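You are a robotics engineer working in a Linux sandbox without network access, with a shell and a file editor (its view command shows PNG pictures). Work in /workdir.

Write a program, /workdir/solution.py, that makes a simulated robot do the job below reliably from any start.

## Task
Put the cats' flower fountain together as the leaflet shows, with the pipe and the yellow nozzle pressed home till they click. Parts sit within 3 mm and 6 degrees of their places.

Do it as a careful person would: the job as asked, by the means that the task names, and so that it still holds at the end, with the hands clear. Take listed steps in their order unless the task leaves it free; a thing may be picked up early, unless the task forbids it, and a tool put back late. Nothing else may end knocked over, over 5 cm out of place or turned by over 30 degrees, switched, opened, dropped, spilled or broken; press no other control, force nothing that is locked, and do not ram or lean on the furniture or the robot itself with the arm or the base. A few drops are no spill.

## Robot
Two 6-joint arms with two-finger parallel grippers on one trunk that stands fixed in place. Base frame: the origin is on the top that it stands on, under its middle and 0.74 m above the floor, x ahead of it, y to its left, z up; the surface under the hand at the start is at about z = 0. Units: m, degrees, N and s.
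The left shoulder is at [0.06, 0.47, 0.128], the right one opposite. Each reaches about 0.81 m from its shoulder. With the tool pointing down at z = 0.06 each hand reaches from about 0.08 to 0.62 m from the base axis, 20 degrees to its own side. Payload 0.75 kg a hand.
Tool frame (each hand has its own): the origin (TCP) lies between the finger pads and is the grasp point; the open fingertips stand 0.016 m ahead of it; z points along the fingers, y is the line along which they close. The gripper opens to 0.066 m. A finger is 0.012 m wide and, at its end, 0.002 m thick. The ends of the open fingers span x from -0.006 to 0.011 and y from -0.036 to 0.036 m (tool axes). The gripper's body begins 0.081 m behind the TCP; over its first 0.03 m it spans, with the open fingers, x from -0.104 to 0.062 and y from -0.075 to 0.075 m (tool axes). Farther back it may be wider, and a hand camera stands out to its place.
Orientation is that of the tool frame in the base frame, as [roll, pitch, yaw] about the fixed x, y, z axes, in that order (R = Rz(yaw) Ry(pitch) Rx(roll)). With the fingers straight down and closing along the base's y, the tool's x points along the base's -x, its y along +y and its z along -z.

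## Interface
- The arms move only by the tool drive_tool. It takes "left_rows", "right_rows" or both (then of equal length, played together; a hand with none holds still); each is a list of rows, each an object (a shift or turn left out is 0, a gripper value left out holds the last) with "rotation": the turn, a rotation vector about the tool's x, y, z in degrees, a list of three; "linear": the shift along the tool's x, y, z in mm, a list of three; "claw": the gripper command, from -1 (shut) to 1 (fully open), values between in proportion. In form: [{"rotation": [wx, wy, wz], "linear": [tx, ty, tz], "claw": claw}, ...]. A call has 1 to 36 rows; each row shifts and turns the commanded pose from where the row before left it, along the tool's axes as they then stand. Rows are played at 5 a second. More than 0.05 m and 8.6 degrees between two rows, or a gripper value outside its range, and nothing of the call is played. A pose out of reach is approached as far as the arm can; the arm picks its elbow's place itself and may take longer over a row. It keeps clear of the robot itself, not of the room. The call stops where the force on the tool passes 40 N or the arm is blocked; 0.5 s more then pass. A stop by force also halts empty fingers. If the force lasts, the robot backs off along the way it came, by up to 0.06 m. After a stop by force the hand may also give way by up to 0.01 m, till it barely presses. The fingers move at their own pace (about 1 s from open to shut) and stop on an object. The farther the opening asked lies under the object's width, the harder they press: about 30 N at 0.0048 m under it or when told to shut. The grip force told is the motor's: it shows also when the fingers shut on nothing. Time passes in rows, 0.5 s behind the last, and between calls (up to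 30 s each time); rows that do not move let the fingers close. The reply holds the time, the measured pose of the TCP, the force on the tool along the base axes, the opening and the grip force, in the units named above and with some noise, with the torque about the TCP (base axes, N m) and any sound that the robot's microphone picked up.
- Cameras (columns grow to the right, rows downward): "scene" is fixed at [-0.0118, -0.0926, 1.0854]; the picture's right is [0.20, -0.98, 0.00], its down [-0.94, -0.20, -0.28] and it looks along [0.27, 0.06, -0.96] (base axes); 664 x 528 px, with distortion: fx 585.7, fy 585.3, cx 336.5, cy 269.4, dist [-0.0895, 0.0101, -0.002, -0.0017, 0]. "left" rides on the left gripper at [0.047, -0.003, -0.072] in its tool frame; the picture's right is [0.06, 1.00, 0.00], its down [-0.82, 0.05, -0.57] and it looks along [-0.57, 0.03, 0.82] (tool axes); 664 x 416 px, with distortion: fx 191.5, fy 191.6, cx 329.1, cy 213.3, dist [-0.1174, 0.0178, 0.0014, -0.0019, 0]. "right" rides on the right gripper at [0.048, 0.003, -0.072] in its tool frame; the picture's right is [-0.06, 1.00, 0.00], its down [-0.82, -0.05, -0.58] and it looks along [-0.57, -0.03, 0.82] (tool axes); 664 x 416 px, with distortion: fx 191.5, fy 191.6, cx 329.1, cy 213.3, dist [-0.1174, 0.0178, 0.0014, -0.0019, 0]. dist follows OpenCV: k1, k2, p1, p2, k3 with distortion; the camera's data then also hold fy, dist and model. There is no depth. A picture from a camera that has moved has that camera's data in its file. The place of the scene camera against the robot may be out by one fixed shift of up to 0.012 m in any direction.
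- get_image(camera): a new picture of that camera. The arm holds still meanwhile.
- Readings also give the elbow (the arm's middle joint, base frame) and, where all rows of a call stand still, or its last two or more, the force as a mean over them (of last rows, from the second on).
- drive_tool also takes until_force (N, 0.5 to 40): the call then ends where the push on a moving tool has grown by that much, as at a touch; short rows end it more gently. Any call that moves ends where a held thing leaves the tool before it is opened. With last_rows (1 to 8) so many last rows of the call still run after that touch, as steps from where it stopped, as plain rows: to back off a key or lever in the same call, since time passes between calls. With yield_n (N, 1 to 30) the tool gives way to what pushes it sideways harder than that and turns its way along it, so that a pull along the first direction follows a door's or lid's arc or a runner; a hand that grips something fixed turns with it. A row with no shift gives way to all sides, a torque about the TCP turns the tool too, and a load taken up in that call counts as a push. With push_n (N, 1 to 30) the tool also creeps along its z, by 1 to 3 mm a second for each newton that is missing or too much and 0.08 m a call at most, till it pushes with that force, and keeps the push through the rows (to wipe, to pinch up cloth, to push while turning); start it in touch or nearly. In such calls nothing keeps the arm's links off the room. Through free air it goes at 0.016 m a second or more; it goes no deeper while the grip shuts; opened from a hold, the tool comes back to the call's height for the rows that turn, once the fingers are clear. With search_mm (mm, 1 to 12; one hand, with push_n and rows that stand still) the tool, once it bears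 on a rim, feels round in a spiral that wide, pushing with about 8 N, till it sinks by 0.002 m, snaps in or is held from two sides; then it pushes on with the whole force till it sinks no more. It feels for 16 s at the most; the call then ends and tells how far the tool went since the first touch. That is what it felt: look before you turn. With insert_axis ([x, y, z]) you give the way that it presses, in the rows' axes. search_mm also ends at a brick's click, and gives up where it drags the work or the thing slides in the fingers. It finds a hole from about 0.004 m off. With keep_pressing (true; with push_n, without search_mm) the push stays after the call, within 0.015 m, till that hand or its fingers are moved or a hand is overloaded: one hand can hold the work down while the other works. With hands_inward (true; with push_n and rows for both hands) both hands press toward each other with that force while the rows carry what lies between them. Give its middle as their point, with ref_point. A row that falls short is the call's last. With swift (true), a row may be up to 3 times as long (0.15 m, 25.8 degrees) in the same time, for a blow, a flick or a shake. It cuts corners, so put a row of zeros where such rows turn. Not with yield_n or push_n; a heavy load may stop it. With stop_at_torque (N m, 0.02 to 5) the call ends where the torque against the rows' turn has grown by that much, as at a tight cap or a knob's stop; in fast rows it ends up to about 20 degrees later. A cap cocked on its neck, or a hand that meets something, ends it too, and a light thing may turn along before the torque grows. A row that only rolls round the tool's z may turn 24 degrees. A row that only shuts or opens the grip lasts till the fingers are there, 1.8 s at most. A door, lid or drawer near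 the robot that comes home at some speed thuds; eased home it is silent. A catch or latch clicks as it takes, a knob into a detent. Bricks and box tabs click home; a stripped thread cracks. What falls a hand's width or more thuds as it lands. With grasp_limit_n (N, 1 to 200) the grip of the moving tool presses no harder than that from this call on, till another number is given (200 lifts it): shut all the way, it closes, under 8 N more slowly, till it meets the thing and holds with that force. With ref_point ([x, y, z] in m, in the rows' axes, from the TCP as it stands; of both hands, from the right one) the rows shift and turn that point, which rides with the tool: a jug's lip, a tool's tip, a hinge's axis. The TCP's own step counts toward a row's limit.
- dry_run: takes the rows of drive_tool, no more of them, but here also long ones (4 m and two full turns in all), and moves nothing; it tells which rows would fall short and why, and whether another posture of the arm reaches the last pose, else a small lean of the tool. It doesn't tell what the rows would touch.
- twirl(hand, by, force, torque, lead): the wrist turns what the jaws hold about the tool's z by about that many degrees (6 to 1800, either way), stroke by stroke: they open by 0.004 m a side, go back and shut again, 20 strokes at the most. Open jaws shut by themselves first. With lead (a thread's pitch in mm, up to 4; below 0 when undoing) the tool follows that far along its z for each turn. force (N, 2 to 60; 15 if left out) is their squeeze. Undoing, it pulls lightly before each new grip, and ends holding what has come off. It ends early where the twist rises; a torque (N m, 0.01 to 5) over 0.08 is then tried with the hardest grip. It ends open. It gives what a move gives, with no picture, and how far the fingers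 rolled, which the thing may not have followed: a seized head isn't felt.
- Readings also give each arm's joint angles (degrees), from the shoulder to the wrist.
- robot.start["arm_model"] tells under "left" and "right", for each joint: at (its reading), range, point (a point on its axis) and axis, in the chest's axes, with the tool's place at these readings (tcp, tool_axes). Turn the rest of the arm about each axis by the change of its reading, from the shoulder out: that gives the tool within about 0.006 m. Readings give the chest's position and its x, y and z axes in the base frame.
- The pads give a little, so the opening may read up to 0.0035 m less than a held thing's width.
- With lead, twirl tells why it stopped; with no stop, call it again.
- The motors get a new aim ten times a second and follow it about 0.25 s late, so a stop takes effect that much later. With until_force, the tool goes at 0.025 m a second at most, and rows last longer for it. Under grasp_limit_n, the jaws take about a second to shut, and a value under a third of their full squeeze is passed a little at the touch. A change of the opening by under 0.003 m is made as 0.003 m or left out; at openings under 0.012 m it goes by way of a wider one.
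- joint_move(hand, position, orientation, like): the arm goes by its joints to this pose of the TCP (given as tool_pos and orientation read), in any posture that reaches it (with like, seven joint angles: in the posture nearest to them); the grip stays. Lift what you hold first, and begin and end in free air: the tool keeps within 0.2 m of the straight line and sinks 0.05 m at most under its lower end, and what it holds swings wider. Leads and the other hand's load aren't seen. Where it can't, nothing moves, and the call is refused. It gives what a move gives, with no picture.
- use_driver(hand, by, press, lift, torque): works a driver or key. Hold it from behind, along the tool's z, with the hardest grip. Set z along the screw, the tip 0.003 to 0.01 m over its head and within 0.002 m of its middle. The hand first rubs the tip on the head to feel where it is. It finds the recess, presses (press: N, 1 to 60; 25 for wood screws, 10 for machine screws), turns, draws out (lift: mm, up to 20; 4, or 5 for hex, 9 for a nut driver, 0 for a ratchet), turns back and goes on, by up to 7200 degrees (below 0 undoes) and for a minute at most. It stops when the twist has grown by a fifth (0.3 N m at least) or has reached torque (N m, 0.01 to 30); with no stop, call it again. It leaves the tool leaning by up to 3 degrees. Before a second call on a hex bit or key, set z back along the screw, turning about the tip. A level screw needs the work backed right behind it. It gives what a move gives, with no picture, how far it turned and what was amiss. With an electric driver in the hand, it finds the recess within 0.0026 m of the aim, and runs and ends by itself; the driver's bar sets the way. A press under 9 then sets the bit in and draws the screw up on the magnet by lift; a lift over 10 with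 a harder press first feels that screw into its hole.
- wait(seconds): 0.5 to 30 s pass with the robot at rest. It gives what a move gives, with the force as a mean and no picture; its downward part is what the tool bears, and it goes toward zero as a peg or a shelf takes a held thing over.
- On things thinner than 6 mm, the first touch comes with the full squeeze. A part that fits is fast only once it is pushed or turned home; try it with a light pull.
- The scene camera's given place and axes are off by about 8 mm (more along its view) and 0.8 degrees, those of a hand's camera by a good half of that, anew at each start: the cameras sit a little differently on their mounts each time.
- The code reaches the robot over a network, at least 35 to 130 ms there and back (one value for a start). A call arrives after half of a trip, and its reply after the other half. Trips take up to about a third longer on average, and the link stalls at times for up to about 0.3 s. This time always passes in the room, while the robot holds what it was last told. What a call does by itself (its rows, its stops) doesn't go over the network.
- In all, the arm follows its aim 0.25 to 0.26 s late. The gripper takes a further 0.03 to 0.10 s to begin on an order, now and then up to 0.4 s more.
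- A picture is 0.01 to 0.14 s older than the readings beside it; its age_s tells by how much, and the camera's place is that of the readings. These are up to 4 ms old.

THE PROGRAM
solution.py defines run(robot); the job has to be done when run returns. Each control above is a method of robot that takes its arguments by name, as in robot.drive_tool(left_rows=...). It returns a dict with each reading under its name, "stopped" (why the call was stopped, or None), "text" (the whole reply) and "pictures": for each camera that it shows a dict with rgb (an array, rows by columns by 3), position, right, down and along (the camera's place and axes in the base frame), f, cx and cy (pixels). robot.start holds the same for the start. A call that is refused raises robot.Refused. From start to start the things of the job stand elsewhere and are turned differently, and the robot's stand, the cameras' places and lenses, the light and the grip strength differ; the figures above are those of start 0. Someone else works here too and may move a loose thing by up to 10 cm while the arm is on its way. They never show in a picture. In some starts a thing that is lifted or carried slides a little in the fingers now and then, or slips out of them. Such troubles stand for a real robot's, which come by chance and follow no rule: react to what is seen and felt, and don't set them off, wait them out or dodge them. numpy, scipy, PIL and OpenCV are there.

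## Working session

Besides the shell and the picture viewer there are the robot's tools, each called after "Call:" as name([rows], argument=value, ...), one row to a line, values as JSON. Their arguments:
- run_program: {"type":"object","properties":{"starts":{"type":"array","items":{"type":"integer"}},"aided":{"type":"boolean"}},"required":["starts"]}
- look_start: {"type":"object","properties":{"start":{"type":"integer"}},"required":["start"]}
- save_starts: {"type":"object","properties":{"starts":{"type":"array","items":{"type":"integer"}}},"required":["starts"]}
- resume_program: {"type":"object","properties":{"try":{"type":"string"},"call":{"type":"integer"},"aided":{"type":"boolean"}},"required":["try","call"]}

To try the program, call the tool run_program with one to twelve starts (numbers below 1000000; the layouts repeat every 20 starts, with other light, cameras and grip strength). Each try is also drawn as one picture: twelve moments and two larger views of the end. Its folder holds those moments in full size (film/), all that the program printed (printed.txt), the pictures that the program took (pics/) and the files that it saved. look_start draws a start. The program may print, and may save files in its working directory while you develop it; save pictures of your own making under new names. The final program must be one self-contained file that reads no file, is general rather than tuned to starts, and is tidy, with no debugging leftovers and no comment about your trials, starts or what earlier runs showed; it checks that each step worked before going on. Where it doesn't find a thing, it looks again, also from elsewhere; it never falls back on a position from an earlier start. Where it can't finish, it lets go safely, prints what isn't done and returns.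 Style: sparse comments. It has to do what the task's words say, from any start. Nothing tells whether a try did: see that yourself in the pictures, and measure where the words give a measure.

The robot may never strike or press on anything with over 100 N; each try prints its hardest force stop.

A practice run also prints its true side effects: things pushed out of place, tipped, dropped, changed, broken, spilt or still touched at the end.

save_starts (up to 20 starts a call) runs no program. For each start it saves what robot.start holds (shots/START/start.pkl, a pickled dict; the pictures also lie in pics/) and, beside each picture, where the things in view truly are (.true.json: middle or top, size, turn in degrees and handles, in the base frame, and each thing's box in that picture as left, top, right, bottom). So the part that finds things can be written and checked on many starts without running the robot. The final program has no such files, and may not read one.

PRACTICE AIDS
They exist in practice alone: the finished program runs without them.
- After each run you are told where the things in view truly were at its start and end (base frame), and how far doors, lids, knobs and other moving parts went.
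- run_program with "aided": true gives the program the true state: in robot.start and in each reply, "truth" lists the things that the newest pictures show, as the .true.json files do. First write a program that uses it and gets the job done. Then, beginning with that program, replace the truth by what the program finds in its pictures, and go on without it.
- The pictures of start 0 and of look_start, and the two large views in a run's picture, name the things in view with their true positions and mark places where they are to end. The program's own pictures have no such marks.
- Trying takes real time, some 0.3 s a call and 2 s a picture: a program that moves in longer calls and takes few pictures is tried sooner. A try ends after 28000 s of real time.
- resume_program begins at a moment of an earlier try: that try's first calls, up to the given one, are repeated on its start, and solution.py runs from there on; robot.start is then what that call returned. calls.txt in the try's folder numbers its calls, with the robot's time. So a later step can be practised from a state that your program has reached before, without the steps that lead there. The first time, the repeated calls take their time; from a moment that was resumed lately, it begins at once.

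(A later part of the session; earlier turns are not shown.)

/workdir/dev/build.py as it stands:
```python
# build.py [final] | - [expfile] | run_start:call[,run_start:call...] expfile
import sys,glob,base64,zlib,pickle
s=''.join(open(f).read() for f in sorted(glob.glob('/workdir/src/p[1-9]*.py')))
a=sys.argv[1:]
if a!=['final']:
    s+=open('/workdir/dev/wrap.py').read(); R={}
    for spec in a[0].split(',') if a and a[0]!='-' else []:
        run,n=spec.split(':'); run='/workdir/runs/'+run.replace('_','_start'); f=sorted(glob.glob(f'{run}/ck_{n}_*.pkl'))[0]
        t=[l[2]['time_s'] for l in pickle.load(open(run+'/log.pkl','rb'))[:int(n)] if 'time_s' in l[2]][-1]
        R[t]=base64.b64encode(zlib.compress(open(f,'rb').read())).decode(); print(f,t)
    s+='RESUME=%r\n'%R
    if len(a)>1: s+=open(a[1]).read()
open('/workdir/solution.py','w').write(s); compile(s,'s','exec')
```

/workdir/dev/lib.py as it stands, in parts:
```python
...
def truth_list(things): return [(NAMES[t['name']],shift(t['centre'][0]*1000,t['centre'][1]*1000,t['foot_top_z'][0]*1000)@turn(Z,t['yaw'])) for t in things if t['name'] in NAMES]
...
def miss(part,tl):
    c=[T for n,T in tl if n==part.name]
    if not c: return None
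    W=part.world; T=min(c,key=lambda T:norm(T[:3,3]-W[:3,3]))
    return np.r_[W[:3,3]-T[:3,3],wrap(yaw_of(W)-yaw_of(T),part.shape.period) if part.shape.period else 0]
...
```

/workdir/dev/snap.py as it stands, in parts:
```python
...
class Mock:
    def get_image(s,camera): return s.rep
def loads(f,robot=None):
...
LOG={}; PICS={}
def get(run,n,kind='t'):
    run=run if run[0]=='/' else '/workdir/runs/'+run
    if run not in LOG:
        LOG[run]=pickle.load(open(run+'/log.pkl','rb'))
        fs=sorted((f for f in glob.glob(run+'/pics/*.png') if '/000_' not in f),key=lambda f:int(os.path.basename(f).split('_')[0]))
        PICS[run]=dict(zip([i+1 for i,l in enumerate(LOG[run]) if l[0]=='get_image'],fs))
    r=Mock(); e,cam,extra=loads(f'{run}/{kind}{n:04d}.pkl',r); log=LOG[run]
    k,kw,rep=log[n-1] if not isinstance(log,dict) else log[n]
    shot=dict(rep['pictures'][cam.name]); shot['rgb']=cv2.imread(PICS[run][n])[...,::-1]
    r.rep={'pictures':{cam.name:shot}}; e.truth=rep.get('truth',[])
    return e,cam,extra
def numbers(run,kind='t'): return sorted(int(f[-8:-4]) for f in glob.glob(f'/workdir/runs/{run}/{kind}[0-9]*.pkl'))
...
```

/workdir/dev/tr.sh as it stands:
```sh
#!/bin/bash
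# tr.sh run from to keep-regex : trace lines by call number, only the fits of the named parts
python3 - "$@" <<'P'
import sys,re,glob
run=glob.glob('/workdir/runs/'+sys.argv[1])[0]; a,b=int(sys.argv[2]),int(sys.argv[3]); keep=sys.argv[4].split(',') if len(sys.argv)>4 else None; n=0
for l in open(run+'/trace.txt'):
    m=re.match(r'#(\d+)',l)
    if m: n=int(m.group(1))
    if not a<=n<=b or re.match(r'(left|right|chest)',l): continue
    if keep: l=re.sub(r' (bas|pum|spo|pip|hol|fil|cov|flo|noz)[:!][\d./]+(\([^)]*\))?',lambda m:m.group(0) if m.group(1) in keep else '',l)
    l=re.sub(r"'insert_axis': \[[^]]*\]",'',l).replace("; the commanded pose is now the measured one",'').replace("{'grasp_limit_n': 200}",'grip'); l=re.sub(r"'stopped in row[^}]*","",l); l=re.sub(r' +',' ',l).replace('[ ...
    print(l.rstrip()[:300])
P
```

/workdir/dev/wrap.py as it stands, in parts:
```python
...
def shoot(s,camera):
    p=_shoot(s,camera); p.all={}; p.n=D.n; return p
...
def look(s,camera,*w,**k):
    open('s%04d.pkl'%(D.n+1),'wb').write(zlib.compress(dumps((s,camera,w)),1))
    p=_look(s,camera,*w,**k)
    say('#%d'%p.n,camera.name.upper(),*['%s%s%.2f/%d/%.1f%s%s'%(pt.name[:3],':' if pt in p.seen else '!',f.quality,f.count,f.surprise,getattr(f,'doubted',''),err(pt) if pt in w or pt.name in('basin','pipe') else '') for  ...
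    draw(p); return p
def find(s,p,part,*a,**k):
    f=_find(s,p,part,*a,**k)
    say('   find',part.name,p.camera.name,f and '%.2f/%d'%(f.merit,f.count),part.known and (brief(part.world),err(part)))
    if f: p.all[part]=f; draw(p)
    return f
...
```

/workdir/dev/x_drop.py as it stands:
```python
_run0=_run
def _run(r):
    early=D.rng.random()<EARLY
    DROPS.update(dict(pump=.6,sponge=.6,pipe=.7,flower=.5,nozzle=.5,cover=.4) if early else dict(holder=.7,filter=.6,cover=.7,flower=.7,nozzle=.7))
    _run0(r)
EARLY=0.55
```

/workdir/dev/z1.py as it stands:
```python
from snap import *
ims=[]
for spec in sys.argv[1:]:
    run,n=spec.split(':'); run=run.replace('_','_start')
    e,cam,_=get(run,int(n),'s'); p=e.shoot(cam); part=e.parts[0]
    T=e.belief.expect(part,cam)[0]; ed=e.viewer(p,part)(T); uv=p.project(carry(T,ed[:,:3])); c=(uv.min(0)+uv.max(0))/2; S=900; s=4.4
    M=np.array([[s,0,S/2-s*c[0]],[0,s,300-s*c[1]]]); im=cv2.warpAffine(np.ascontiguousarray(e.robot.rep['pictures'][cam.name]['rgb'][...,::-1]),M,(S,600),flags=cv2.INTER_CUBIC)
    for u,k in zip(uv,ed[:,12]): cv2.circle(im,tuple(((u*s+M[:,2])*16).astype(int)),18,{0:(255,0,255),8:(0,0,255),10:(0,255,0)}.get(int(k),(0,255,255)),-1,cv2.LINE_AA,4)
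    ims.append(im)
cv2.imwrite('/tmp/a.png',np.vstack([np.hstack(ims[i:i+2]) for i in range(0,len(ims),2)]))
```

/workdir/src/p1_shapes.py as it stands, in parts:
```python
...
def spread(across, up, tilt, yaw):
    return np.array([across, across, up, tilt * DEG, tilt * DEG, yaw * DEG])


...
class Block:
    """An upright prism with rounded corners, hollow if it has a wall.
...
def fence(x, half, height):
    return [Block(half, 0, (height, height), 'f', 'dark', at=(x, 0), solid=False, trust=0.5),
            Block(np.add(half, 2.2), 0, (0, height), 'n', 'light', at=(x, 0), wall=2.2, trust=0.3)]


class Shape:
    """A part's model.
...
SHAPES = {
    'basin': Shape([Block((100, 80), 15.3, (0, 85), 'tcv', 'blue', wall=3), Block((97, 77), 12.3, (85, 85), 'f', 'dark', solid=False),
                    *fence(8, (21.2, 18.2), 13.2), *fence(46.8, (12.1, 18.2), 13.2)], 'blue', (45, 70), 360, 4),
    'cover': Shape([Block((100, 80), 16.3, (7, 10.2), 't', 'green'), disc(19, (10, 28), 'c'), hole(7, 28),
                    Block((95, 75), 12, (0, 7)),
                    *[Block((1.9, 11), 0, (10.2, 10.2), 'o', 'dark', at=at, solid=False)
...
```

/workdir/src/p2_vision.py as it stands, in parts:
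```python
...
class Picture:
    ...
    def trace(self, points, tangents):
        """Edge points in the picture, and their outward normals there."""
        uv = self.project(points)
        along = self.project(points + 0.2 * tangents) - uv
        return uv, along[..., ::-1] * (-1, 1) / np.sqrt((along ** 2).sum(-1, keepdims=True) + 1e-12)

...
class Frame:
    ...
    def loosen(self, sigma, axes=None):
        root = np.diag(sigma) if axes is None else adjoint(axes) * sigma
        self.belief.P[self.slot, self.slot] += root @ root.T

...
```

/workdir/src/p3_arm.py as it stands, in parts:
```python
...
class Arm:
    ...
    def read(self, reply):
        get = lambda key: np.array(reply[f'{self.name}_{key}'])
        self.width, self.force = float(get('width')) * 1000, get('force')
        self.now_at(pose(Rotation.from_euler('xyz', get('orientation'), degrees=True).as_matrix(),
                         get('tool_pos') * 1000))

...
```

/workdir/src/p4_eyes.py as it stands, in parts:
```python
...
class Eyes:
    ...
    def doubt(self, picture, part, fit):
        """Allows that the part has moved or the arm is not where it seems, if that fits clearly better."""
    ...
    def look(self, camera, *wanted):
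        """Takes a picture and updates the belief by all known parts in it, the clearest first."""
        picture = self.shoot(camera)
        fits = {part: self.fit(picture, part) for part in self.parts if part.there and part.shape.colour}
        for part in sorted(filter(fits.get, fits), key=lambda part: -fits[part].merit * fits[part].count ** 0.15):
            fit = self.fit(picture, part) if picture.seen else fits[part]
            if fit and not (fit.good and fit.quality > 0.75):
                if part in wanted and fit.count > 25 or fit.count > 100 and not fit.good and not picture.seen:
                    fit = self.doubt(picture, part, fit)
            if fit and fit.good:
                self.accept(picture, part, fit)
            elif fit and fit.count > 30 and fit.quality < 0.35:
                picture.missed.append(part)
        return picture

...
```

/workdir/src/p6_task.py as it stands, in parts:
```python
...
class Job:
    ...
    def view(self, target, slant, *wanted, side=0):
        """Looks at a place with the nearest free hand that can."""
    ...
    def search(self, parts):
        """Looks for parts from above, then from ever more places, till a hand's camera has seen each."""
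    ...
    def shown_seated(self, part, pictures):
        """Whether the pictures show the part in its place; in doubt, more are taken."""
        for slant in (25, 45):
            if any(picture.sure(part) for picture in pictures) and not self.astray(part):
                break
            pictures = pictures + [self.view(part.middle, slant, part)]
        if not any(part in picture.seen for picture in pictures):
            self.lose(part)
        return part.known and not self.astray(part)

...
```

```bash
cd /workdir/dev && export OMP_NUM_THREADS=1 && cat > z3.py <<'E'
from snap import *
import re
F=[*fence(8, (21.2, 18.2), 13.2), *fence(46.8, (12.1, 18.2), 13.2)]
def V(f,n,zn,ct,c='n'):
    return [Block((100, 80), 15.3, (0, 85), 'tv', 'blue', wall=3), Block((100, 80), 15.3, (85, 85), c, 'light', solid=False, trust=ct),
        Block((f,f-20), f-84.7, (85, 85), 'f', 'dark', solid=False), Block((n,n-20), n-84.7, (zn,zn), 'n', 'dark', solid=False),*F]
VAR={'old':None,'a':V(96.6,96,85.6,0.6),'b':V(96.6,95.3,85,0.6),'c':V(96.6,96,85.6,0.6,'')}
old=SHAPES['basin']; res={k:[] for k in sys.argv[2].split(',')}
for run in sorted(os.path.basename(r) for r in glob.glob('/workdir/runs/'+sys.argv[1])):
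    tr=open(f'/workdir/runs/{run}/trace.txt').read()
    m=re.search(r'== put holder \w+ call (\d+)',tr); n0=int(m.group(1))
    m2=re.search(r'== insert ->|== TROUBLE',tr[m.end():]); seg=tr[m.end():m.end()+m2.start()]
    if 'TROUBLE' in m2.group(0): continue
    ns=[int(x) for x in re.findall(r'#(\d+) (?:LEFT|RIGHT)',seg)][:-2]; out=run[4:]+' '
    for k in res:
        SHAPES['basin']=old if VAR[k] is None else Shape(VAR[k],'blue',(45,70),360,4)
        e,cam,w=get(run,ns[0],'s'); log=LOG['/workdir/runs/'+run]; q=[]
        for n in range(ns[0],ns[-1]+1):
            kk,kw,rep=log[n-1]
            if kk!='get_image':
                for a in e.arms: a.read(rep)
                continue
            e2,c2,w2=get(run,n,'s'); e.robot.rep=e2.robot.rep
            cam=e.scene if c2.name=='scene' else [a.camera for a in e.arms if a.name==c2.name][0]
            e.parts[4].loosen(spread(.14,.14,.2,.18))
            p=e.look(cam,*[e.parts[e2.parts.index(x)] for x in w2])
            if cam.arm and not cam.arm.load: q.append(p.seen[e.parts[0]].quality if e.parts[0] in p.seen else 0)
        tl=truth_list(log[ns[-1]-1][2]['truth']+log[ns[-2]-1][2]['truth']); b,h=miss(e.parts[0],tl),miss(e.parts[4],tl)
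        d=(b-h)[[0,1,3]]; res[k].append(np.r_[d,np.mean(q)]); out+=' | %s %5.1f %5.1f y%4.1f q%.2f'%(k,*d,np.mean(q))
    print(out,flush=True)
for k,v in res.items(): print(k,'rms',np.sqrt((np.array(v)**2).mean(0)))
E
(python3 z3.py '021_*' old,a,b,c > /tmp/o1 2>&1 &  python3 z3.py '022_*' old,a,b,c > /tmp/o2 2>&1; wait); cat /tmp/o1 /tmp/o2
```

```text
start127  | old  -0.7  -0.5 y-0.0 q0.64 | a  -0.7  -0.6 y-0.0 q0.63 | b  -0.8  -0.5 y-0.0 q0.62 | c  -0.8  -0.6 y-0.0 q0.69
start128  | old  -0.1  -0.1 y-0.0 q0.72 | a  -0.0  -0.1 y-0.1 q0.67 | b  -0.1  -0.1 y-0.1 q0.66 | c  -0.1  -0.1 y-0.1 q0.73
start129  | old  -0.0  -0.6 y-0.0 q0.72 | a  -0.1  -0.6 y-0.0 q0.69 | b  -0.1  -0.6 y-0.0 q0.69 | c  -0.1  -0.6 y-0.0 q0.67
start130  | old   0.6  -1.0 y 0.0 q0.70 | a   0.7  -1.0 y 0.0 q0.68 | b   0.6  -1.0 y 0.0 q0.67 | c   0.6  -1.0 y 0.0 q0.79
start131  | old  -0.0   0.0 y-0.2 q0.70 | a  -0.2  -0.1 y-0.1 q0.70 | b  -0.3  -0.0 y-0.1 q0.67 | c  -0.2  -0.1 y-0.1 q0.74
start132  | old  -0.3  -0.5 y-0.1 q0.68 | a  -0.4  -0.6 y-0.1 q0.74 | b  -0.4  -0.5 y-0.1 q0.70 | c  -0.5  -0.6 y-0.1 q0.79
start135  | old   0.9  -0.4 y-0.1 q0.73 | a   0.8  -0.4 y-0.1 q0.69 | b   0.9  -0.4 y-0.1 q0.69 | c   0.9  -0.4 y-0.1 q0.71
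start136  | old  -0.4   0.7 y-0.2 q0.69 | a  -0.4   0.7 y-0.2 q0.69 | b  -0.4   0.7 y-0.2 q0.69 | c  -0.4   0.7 y-0.2 q0.74
start138  | old  -0.3  -0.1 y 0.1 q0.55 | a  -0.5  -0.2 y 0.1 q0.63 | b  -0.4  -0.1 y 0.1 q0.62 | c  -0.4  -0.2 y 0.1 q0.69
start139  | old  -0.4   0.4 y 0.2 q0.74 | a  -0.4   0.4 y 0.1 q0.67 | b  -0.4   0.4 y 0.2 q0.69 | c  -0.4   0.4 y 0.2 q0.70
start140  | old  -0.3  -0.3 y 0.3 q0.78 | a  -0.4  -0.4 y 0.3 q0.79 | b  -0.4  -0.3 y 0.3 q0.80 | c  -0.4  -0.4 y 0.3 q0.78
start141  | old  -0.4  -0.8 y-0.1 q0.70 | a  -0.4  -0.8 y-0.1 q0.65 | b  -0.4  -0.8 y-0.1 q0.66 | c  -0.5  -0.8 y-0.1 q0.64
old rms [ 0.45  0.55  0.14  0.70]
a rms [ 0.48  0.56  0.13  0.69]
b rms [ 0.49  0.53  0.13  0.68]
c rms [ 0.49  0.56  0.13  0.73]
start144  | old   4.8  -3.2 y 0.5 q0.65 | a   0.4  -0.6 y 0.1 q0.63 | b   0.3  -0.5 y 0.1 q0.61 | c   0.4  -0.6 y 0.1 q0.74
start145  | old  -0.2  -0.4 y-0.1 q0.63 | a  -0.2  -0.3 y-0.1 q0.66 | b  -0.2  -0.2 y-0.1 q0.64 | c  -0.1  -0.3 y-0.1 q0.71
start146  | old   2.9   2.4 y 0.3 q0.71 | a   2.9   2.4 y 0.3 q0.68 | b   0.8   0.8 y 0.2 q0.65 | c   2.9   2.3 y 0.3 q0.72
start148  | old   4.9  -4.2 y 0.1 q0.47 | a  -0.2  -0.7 y-0.1 q0.58 | b  -0.2  -0.7 y-0.1 q0.59 | c  -0.1  -0.7 y-0.1 q0.70
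start149  | old  -1.0  -1.2 y-0.0 q0.58 | a  -1.0  -1.1 y-0.1 q0.61 | b  -1.0  -1.2 y-0.1 q0.61 | c  -0.9  -1.2 y-0.1 q0.62
start150  | old   0.2  -1.1 y-0.0 q0.70 | a   0.3  -1.1 y-0.0 q0.69 | b   0.2  -1.1 y-0.0 q0.66 | c   0.3  -1.1 y-0.0 q0.81
start151  | old   0.2  -0.7 y 0.2 q0.62 | a   0.1  -0.8 y 0.3 q0.67 | b   0.1  -0.7 y 0.3 q0.65 | c   0.1  -0.8 y 0.3 q0.74
old rms [ 2.84  2.30  0.23  0.63]
a rms [ 1.18  1.17  0.17  0.65]
b rms [ 0.52  0.79  0.15  0.63]
c rms [ 1.17  1.19  0.17  0.72]
```

```bash
cd /workdir && dev/tr.sh 022_start146 1 176 bas,pip | grep "bas[:!]\|== put\|== release\|find basin" | sed -E 's/ pip[:!][0-9./]+\([^)]*\)//' | cut -c1-120 | awk 'NR%1==0' | tail -n 62
```

```text
 find basin scene 0.79/328 ('[301.5 75.6 -0.0]/-99', '(13.4 14.6 -0.5 y0.1 t0/0)')
#13 LEFT bas:0.89/304/1.7(7.7 6.3 -0.5 y0.4 t0/0)
#15 SCENE bas:0.83/328/1.1(7.4 6.2 -0.5 y0.4 t0/0)
#16 SCENE bas:0.84/328/0.9(7.3 6.1 -0.5 y0.4 t0/0)
#18 LEFT bas:0.89/300/0.7(7.2 6.1 -0.5 y0.4 t0/0)
#20 SCENE bas:0.82/328/0.9(7.1 6.1 -0.5 y0.4 t0/0)
#22 RIGHT bas:0.95/137/1.8(7.1 6.1 -0.5 y0.3 t0/0)
#25 LEFT bas:0.84/31/1.6(6.8 5.8 -0.5 y0.4 t0/0)
#26 SCENE bas:0.79/328/0.8(6.8 5.7 -0.5 y0.4 t0/0)
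== put pump left call 42
#44 LEFT bas:0.81/259/3.2(6.7 5.8 -0.5 y0.3 t0/0)
#46 LEFT bas:0.57/66/3.2(6.7 5.7 -0.5 y0.3 t0/0)
#48 LEFT bas:0.55/51/2.5(6.7 5.7 -0.5 y0.3 t0/0)
#58 LEFT bas:0.84/44/0.7(6.7 5.7 -0.5 y0.3 t0/0)
== release left basin call 58
#62 LEFT bas:0.58/89/2.0(6.7 5.7 -0.5 y0.3 t0/0)
#64 LEFT bas:0.78/272/2.1(6.8 5.7 -0.5 y0.3 t0/0)
#67 LEFT bas:0.67/302/2.3(6.8 5.6 -0.5 y0.3 t0/0)
#69 LEFT bas:0.85/260/1.7(6.7 5.7 -0.5 y0.4 t0/0)
#71 LEFT bas:0.61/180/1.2(6.7 5.7 -0.5 y0.4 t0/0)
#73 LEFT bas:0.77/75/1.7(6.7 5.7 -0.5 y0.4 t0/0)
#74 LEFT bas:0.81/74/1.1(6.7 5.7 -0.5 y0.4 t0/0)
#77 LEFT bas:0.62/180/3.2(6.6 5.7 -0.5 y0.4 t0/0)
== put sponge left call 78
#80 LEFT bas:0.92/144/0.9(6.6 5.8 -0.5 y0.4 t0/0)
#82 LEFT bas:0.59/64/4.4(6.7 5.8 -0.5 y0.4 t0/0)
#84 LEFT bas:0.54/42/2.3(6.7 5.8 -0.5 y0.4 t0/0)
#95 LEFT bas!0.50/23/1.9(6.7 5.8 -0.5 y0.4 t0/0)
== release left basin call 95
#99 LEFT bas:0.67/84/1.5(6.7 5.9 -0.5 y0.4 t0/0)
#101 LEFT bas:0.79/166/1.3(6.7 5.9 -0.5 y0.4 t0/0)
== put pipe left call 115
#117 RIGHT bas:0.74/298/2.2(6.8 5.9 -0.5 y0.4 t0/0)
#119 LEFT bas:0.88/188/1.2(6.8 5.9 -0.5 y0.4 t0/0)
#120 RIGHT bas:0.74/297/1.2(6.8 5.9 -0.5 y0.4 t0/0)
#122 LEFT bas:0.83/122/0.4(6.8 5.9 -0.5 y0.4 t0/0)
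#123 RIGHT bas:0.77/245/1.1(6.8 6.0 -0.5 y0.4 t0/0)
#125 LEFT bas:0.78/109/1.3(6.8 6.0 -0.5 y0.4 t0/0)
#126 RIGHT bas:0.80/222/1.2(6.8 5.9 -0.5 y0.4 t0/0)
#143 LEFT bas:0.66/92/0.7(6.8 5.9 -0.5 y0.4 t0/0)
#144 RIGHT bas:0.71/192/1.0(6.7 5.9 -0.5 y0.4 t0/0)
== release left basin call 144
#148 LEFT bas:0.83/166/1.7(6.7 5.9 -0.5 y0.4 t0/0)
#150 LEFT bas:0.86/230/2.2(6.7 5.9 -0.5 y0.4 t0/0)
#154 RIGHT bas:0.87/28/0.5(6.9 5.9 -0.5 y0.4 t0/0)
#156 RIGHT bas:0.82/50/0.2(6.9 6.0 -0.5 y0.4 t0/0)
#160 RIGHT bas!0.43/51/0.7(6.9 6.1 -0.5 y0.4 t0/0)
== put holder right call 166
#168 LEFT bas:0.78/310/2.6(6.8 6.1 -0.5 y0.4 t0/0)
#171 LEFT bas:0.70/164/1.5(6.8 6.1 -0.5 y0.4 t0/0)
#174 LEFT bas:0.70/169/1.6(6.8 6.1 -0.5 y0.4 t0/0)
```

```bash
cd /workdir && dev/tr.sh 022_start146 150 200 bas,pip,hol | grep -v "^ miss" | grep -v "^#18[0-9] t" | cut -c1-170; cd dev; python3 z1.py 022_146:171 022_146:172 022_146:191 022_146:192 2>&1 | tail -3
```

```text
#150 LEFT bas:0.86/230/2.2(6.7 5.9 -0.5 y0.4 t0/0) pip:0.59/91/1.0(5.9 6.4 1.1 y0.0 t0/0) hol:0.95/128/1.4
== seated pipe [pic,pic] call 150
== seated -> True
== advance -> True
== advance holder call 150
== fetch holder call 150
== plan holder [294.7 66.9 54.0]/-99 call 150
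#151 t255.2 l 17 [273.1 432.3 240.3] F [-0.3 -1.5 -3.2] w26.0
#152 t258.2 r 12 [399.6 -269.1 189.0] F [-8.6 -1.7 -2.3] w66.0
#153 t259.6 r 3 grip [400.0 -269.7 189.5] F [-6.8 -1.7 -2.6] w41.0
#154 RIGHT bas:0.87/28/0.5(6.9 5.9 -0.5 y0.4 t0/0) hol:0.98/161/1.4(7.1 3.0 -0.7 y-0.2 t0/0)
#155 t263.1 r 12 [397.4 -274.1 81.7] F [1.6 -0.3 2.4] w41.0
#156 RIGHT bas:0.82/50/0.2(6.9 6.0 -0.5 y0.4 t0/0) hol:0.92/136/1.4(7.2 3.1 -0.8 y-0.2 t0/0)
#157 t265.1 r 5 [398.6 -271.7 48.2] F [0.4 -0.4 3.6] w41.0
#158 RIGHT hol:0.95/102/1.1(7.3 3.2 -0.8 y-0.2 t0/0)
#159 t267.1 r 5 [396.6 -273.1 36.7] F [0.8 1.0 3.4] w41.0
#160 RIGHT bas!0.43/51/0.7(6.9 6.1 -0.5 y0.4 t0/0) hol:0.93/95/1.0(7.3 3.2 -0.9 y-0.2 t0/0)
#161 t268.9 r 3 [398.6 -273.8 37.2] F [-2.9 -0.5 0.0] w41.0
#162 RIGHT hol:0.93/96/1.7(7.3 3.2 -0.9 y-0.2 t0/0)
#163 t270.6 r 3 grip [398.4 -273.7 37.5] F [-6.4 -2.8 0.3] w25.6
#164 t272.8 r 8 [397.6 -273.6 61.7] F [-1.0 -0.1 -5.1] w25.6
#165 RIGHT hol:0.93/86/0.7(7.8 3.5 -0.6 y0.5 t0/0)
#166 t275.6 r 9 [396.3 -272.6 183.6] F [1.5 -0.1 -6.7] w25.6
== plan holder [294.9 67.2 54.0]/-99 call 166
== put holder right call 166
#167 t281.5 l 15 [191.0 163.1 269.7] F [-1.7 0.8 -1.3] w26.0
#168 LEFT bas:0.78/310/2.6(6.8 6.1 -0.5 y0.4 t0/0) pip:0.71/88/0.8(6.4 5.9 -0.1 y0.0 t0/0)
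#169 t285.7 r 16 [290.0 63.1 173.1] F [-6.4 -15.1 -5.7] w25.6
#170 RIGHT hol:0.90/86/0.4(2.8 3.4 1.1 y0.2 t1/1)
#171 LEFT bas:0.70/164/1.5(6.8 6.1 -0.5 y0.4 t0/0) hol!0.72/141/5.2
#172 t287.9 r 3 [292.2 57.4 172.7] F [7.3 15.9 0.9] w25.6
#173 RIGHT hol:0.92/86/0.4(2.9 3.5 0.8 y0.2 t1/1)
#174 LEFT bas:0.70/169/1.6(6.8 6.1 -0.5 y0.4 t0/0) hol!0.75/142/5.3
#175 t290.3 r 3 [291.5 57.7 164.0] F [7.9 16.6 1.7] w25.6
#176 RIGHT hol:0.90/86/0.2(3.5 3.2 1.0 y0.4 t0/1)
#177 LEFT bas:0.72/160/1.5(6.8 6.1 -0.5 y0.4 t0/0) hol!0.75/141/5.3
== align holder right 83.5 call 177
#178 t293.4 r 8 [293.1 57.3 166.5] F [4.3 13.6 1.6] w25.6
#179 t295.6 r 8 [293.2 58.3 162.9] F [7.0 15.2 3.0] w25.6
== insert holder right [right,left] 0 call 180
#190 t315.8 r 7 [292.8 59.8 124.3] F [-1.0 -0.4 0.6] w25.6
#191 RIGHT pip!0.47/28/3.4(4.4 2.9 -1.1 y0.0 t0/2) hol:0.90/73/0.4(3.9 3.5 1.3 y0.2 t1/1)
#192 LEFT bas:0.63/137/1.5(6.8 6.1 -0.5 y0.4 t0/0) hol!0.66/149/5.0
#193 t319.2 r 8 [292.3 58.1 121.7] F [-3.0 -6.2 -1.6] w25.6
#194 t321.6 r 9 [292.3 57.5 114.6] F [-5.5 -12.0 0.0] w25.6
#195 t323.8 r 8 [291.7 58.0 112.7] F [3.0 5.8 9.6] w25.6
#196 RIGHT bas:0.61/40/1.2(6.8 6.1 -0.5 y0.4 t0/0) pip!0.52/36/0.6(4.4 4.9 -0.1 y0.0 t0/1) hol:0.92/74/3.0(4.5 3.2 0.6 y0.5 t1/1)
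#197 LEFT bas:0.78/144/1.9(6.8 6.1 -0.5 y0.4 t0/0) hol!0.69/146/5.4
== insert -> False
#198 t329.4 r 21 [290.7 58.3 164.8] F [0.5 1.0 -5.9] w25.6
#199 RIGHT hol:0.92/86/0.2(4.1 4.2 0.7 y0.6 t1/1)
#200 LEFT bas:0.76/160/1.2(6.8 6.1 -0.5 y0.4 t0/0) hol!0.70/140/5.1
== align holder right 83.5 call 200
    b=open(f,'rb').read()
      ~~~~^^^^^^^^
FileNotFoundError: [Errno 2] No such file or directory: '/workdir/runs/022_start146/s0172.pkl'
```

```bash
cd /workdir && python3 - <<'E'
p='src/p1_shapes.py'; s=open(p).read()
old='''    'basin': Shape([Block((100, 80), 15.3, (0, 85), 'tcv', 'blue', wall=3), Block((97, 77), 12.3, (85, 85), 'f', 'dark', solid=False),
                    *fence(8, (21.2, 18.2), 13.2), *fence(46.8, (12.1, 18.2), 13.2)], 'blue', (45, 70), 360, 4),
'''
new='''    'basin': Shape([Block((100, 80), 15.3, (0, 85), 'tv', 'blue', wall=3.5),
                    Block((96.6, 76.6), 12, (85, 85), 'f', 'dark', solid=False),
                    Block((95.7, 75.7), 11, (85.4, 85.4), 'n', 'dark', solid=False),
                    *fence(8, (21.2, 18.2), 13.2), *fence(46.8, (12.1, 18.2), 13.2)], 'blue', (45, 70), 360, 4),
'''
assert old in s; open(p,'w').write(s.replace(old,new))
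p='src/p4_eyes.py'; s=open(p).read()
old='''            fit = self.fit(picture, part) if picture.seen else fits[part]
'''
new='''            fit = self.fit(picture, part) if picture.seen else fits[part]
            for arm in self.arms:
                if arm.load is part and arm is not camera.arm and fit and fit.merit > 0.55 and fit.surprise > 3.8:
                    arm.doubt()
                    fit = self.fit(picture, part)
'''
assert old in s; open(p,'w').write(s.replace(old,new))
p='src/p6_task.py'; s=open(p).read()
old='pictures + [self.view(part.middle, slant, part)]'
assert old in s; open(p,'w').write(s.replace(old,'pictures + [self.view(part.middle, slant, part, self.basin)]'))
E
cd dev; export OMP_NUM_THREADS=1
(python3 z3.py '021_*' old > /tmp/o1 2>&1 &  python3 z3.py '022_*' old > /tmp/o2 2>&1; wait); cat /tmp/o1 /tmp/o2; ls; cat world.py
```

```text
start127  | old  -0.8  -0.6 y-0.0 q0.69
start128  | old  -0.1  -0.1 y-0.1 q0.72
start129  | old  -0.1  -0.6 y-0.0 q0.68
start130  | old   0.6  -1.0 y 0.0 q0.81
start131  | old  -0.3  -0.0 y-0.1 q0.74
start132  | old  -0.4  -0.5 y-0.1 q0.79
start135  | old   0.9  -0.4 y-0.1 q0.71
start136  | old  -0.4   0.7 y-0.2 q0.75
start138  | old  -0.5  -0.1 y 0.1 q0.69
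start139  | old  -0.4   0.4 y 0.1 q0.70
start140  | old  -0.4  -0.4 y 0.3 q0.78
start141  | old  -0.5  -0.8 y-0.1 q0.67
old rms [ 0.49  0.55  0.13  0.73]
start144  | old   0.3  -0.5 y 0.1 q0.74
start145  | old  -0.2  -0.3 y-0.1 q0.71
start146  | old   0.4   0.1 y 0.2 q0.73
start148  | old  -0.2  -0.7 y-0.1 q0.71
start149  | old  -0.9  -1.2 y-0.1 q0.62
start150  | old   0.2  -1.1 y-0.0 q0.80
start151  | old   0.1  -0.8 y 0.3 q0.75
old rms [ 0.43  0.78  0.16  0.72]
T4.pkl
T4b.pkl
base0.py
bench.py
build.py
c1.py
c10.py
c11.py
c12.py
c2.py
c3.py
c4.py
c5.py
c6.py
c7.py
c8.py
c9.py
cal.py
cams_007_start1.pkl
cams_007_start10.pkl
crop.py
e1.py
e2.py
e3.py
e4.py
e5.py
end.py
ins.py
kin.py
lib.py
mont.py
moved.py
par.pkl
par2.pkl
pj.py
plot.py
rel.py
sh.py
snap.py
sum.py
t1.py
t10.py
t11.py
t12.py
t13.py
t14.py
t15.py
t16.py
t17.py
t18.py
t19.py
t2.py
t20.py
t21.py
t3.py
t4.py
t5.py
t6.py
t7.py
t8.py
t9.py
tr.sh
tt.py
vw.py
world.py
wrap.py
x_adrift.py
x_cheat.py
x_drop.py
x_dry.py
x_fric.py
x_press.py
z1.py
z2.py
z3.py
# a Job with all parts at their true places, for offline planner tests
from lib import *
import json,sys,time
NAMES={'fountain basin':'basin','fountain pump':'pump','intake sponge':'sponge','filter holder':'holder','carbon filter':'filter','fountain cover':'cover','fountain flower':'flower','riser pipe':'pipe','yellow nozzle':'nozzle','flower fountain tray':'tray'}
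def truth(n):
    th=[]
    for f in glob.glob(f'/workdir/shots/{n}/pics/*.true.json'):
        t=json.load(open(f)); t=t if isinstance(t,list) else t['things']
        th+=[x for x in t if not any(x['name']==y['name'] and x['centre']==y['centre'] for y in th)]
    return th
def world(n,step=0):
    class R: start=pickle.load(open(f'/workdir/shots/{n}/start.pkl','rb'))
    job=Job(R); th=truth(n)
    for p in job.parts[:-1]:
        c=sorted([t for t in th if NAMES.get(t['name'])==p.name],key=lambda t:-t['centre'][1])
        if not c: return None
        t=c[0]; th.remove(t)
        p.T=shift(t['centre'][0]*1000,t['centre'][1]*1000,0 if p.name in('basin','tray') else 5)@turn(Z,t['yaw']); p.known=True
    job.cup.T,job.cup.known=job.pipe.T,True
    for p in job.steps[:step]: p.T=job.seat(p); p.state='seated'; job.done.append(p)
    return job
def brief(r): return '%s(%d,%d,%d,%d)>%s'%(r[0].name[0],r[1].height,r[1].yaw,r[1].lean,r[1].depth,'SEAT' if r[3] else '%.0f,%.0f t%.0f'%(*r[2][:2,3],tilt_of(r[2])))
def plans(job,part):
    out=''; keep=part.T
    for i in range(4):
        try: r=job.planner.plan(part,job.seat(part))
        except Trouble as e: out+=' NONE'; break
        out+=' | '+brief(r)
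        if r[3]: break
        part.T=r[2]
    part.T=keep
    return out
```

```bash
cd /workdir/dev && export OMP_NUM_THREADS=1 && cat > z4.py <<'E'
from snap import *
out=[]
for run in sorted(os.path.basename(r) for r in glob.glob('/workdir/runs/02[12]_*')):
    n=numbers(run,'s')[0]; e,cam,_=get(run,n,'s'); p=e.shoot(cam); b=e.parts[0]
    for q in (e.parts[7],e.parts[4]): e.find(p,q)
    f=e.find(p,b); m=miss(b,truth_list(e.truth)); out.append('%s %.2f %s'%(run[-3:],f.merit,m.round().astype(int)))
print(' | '.join(out))
E
python3 z4.py; cd ..; python3 dev/build.py - dev/x_drop.py
```

```text
127 0.85 [ 4  2  0 -1] | 128 0.76 [ 6  5  0 -1] | 129 0.85 [ 11   1   0   0] | 130 0.88 [ 16  13   0   0] | 131 0.86 [ 15  20   0   1] | 132 0.78 [-7  9  0  1] | 135 0.80 [ 12  10   0   0] | 136 0.85 [13 -8  0 -1] | 138 0.91 [  2  15   0   1] | 139 0.82 [ 21  14   0   0] | 140 0.91 [  1  22   0   0] | 141 0.89 [ 10   9   0   1] | 144 0.87 [ 13   5   0   0] | 145 0.81 [25 -6  0  0] | 146 0.82 [ 13  15   0   0] | 147 0.80 [ 6  3  0 -1] | 148 0.78 [  5  22   0   0] | 149 0.75 [-19  -5   0   0] | 150 0.70 [-12  -2   0   0] | 151 0.86 [-10  12   0   1]
```

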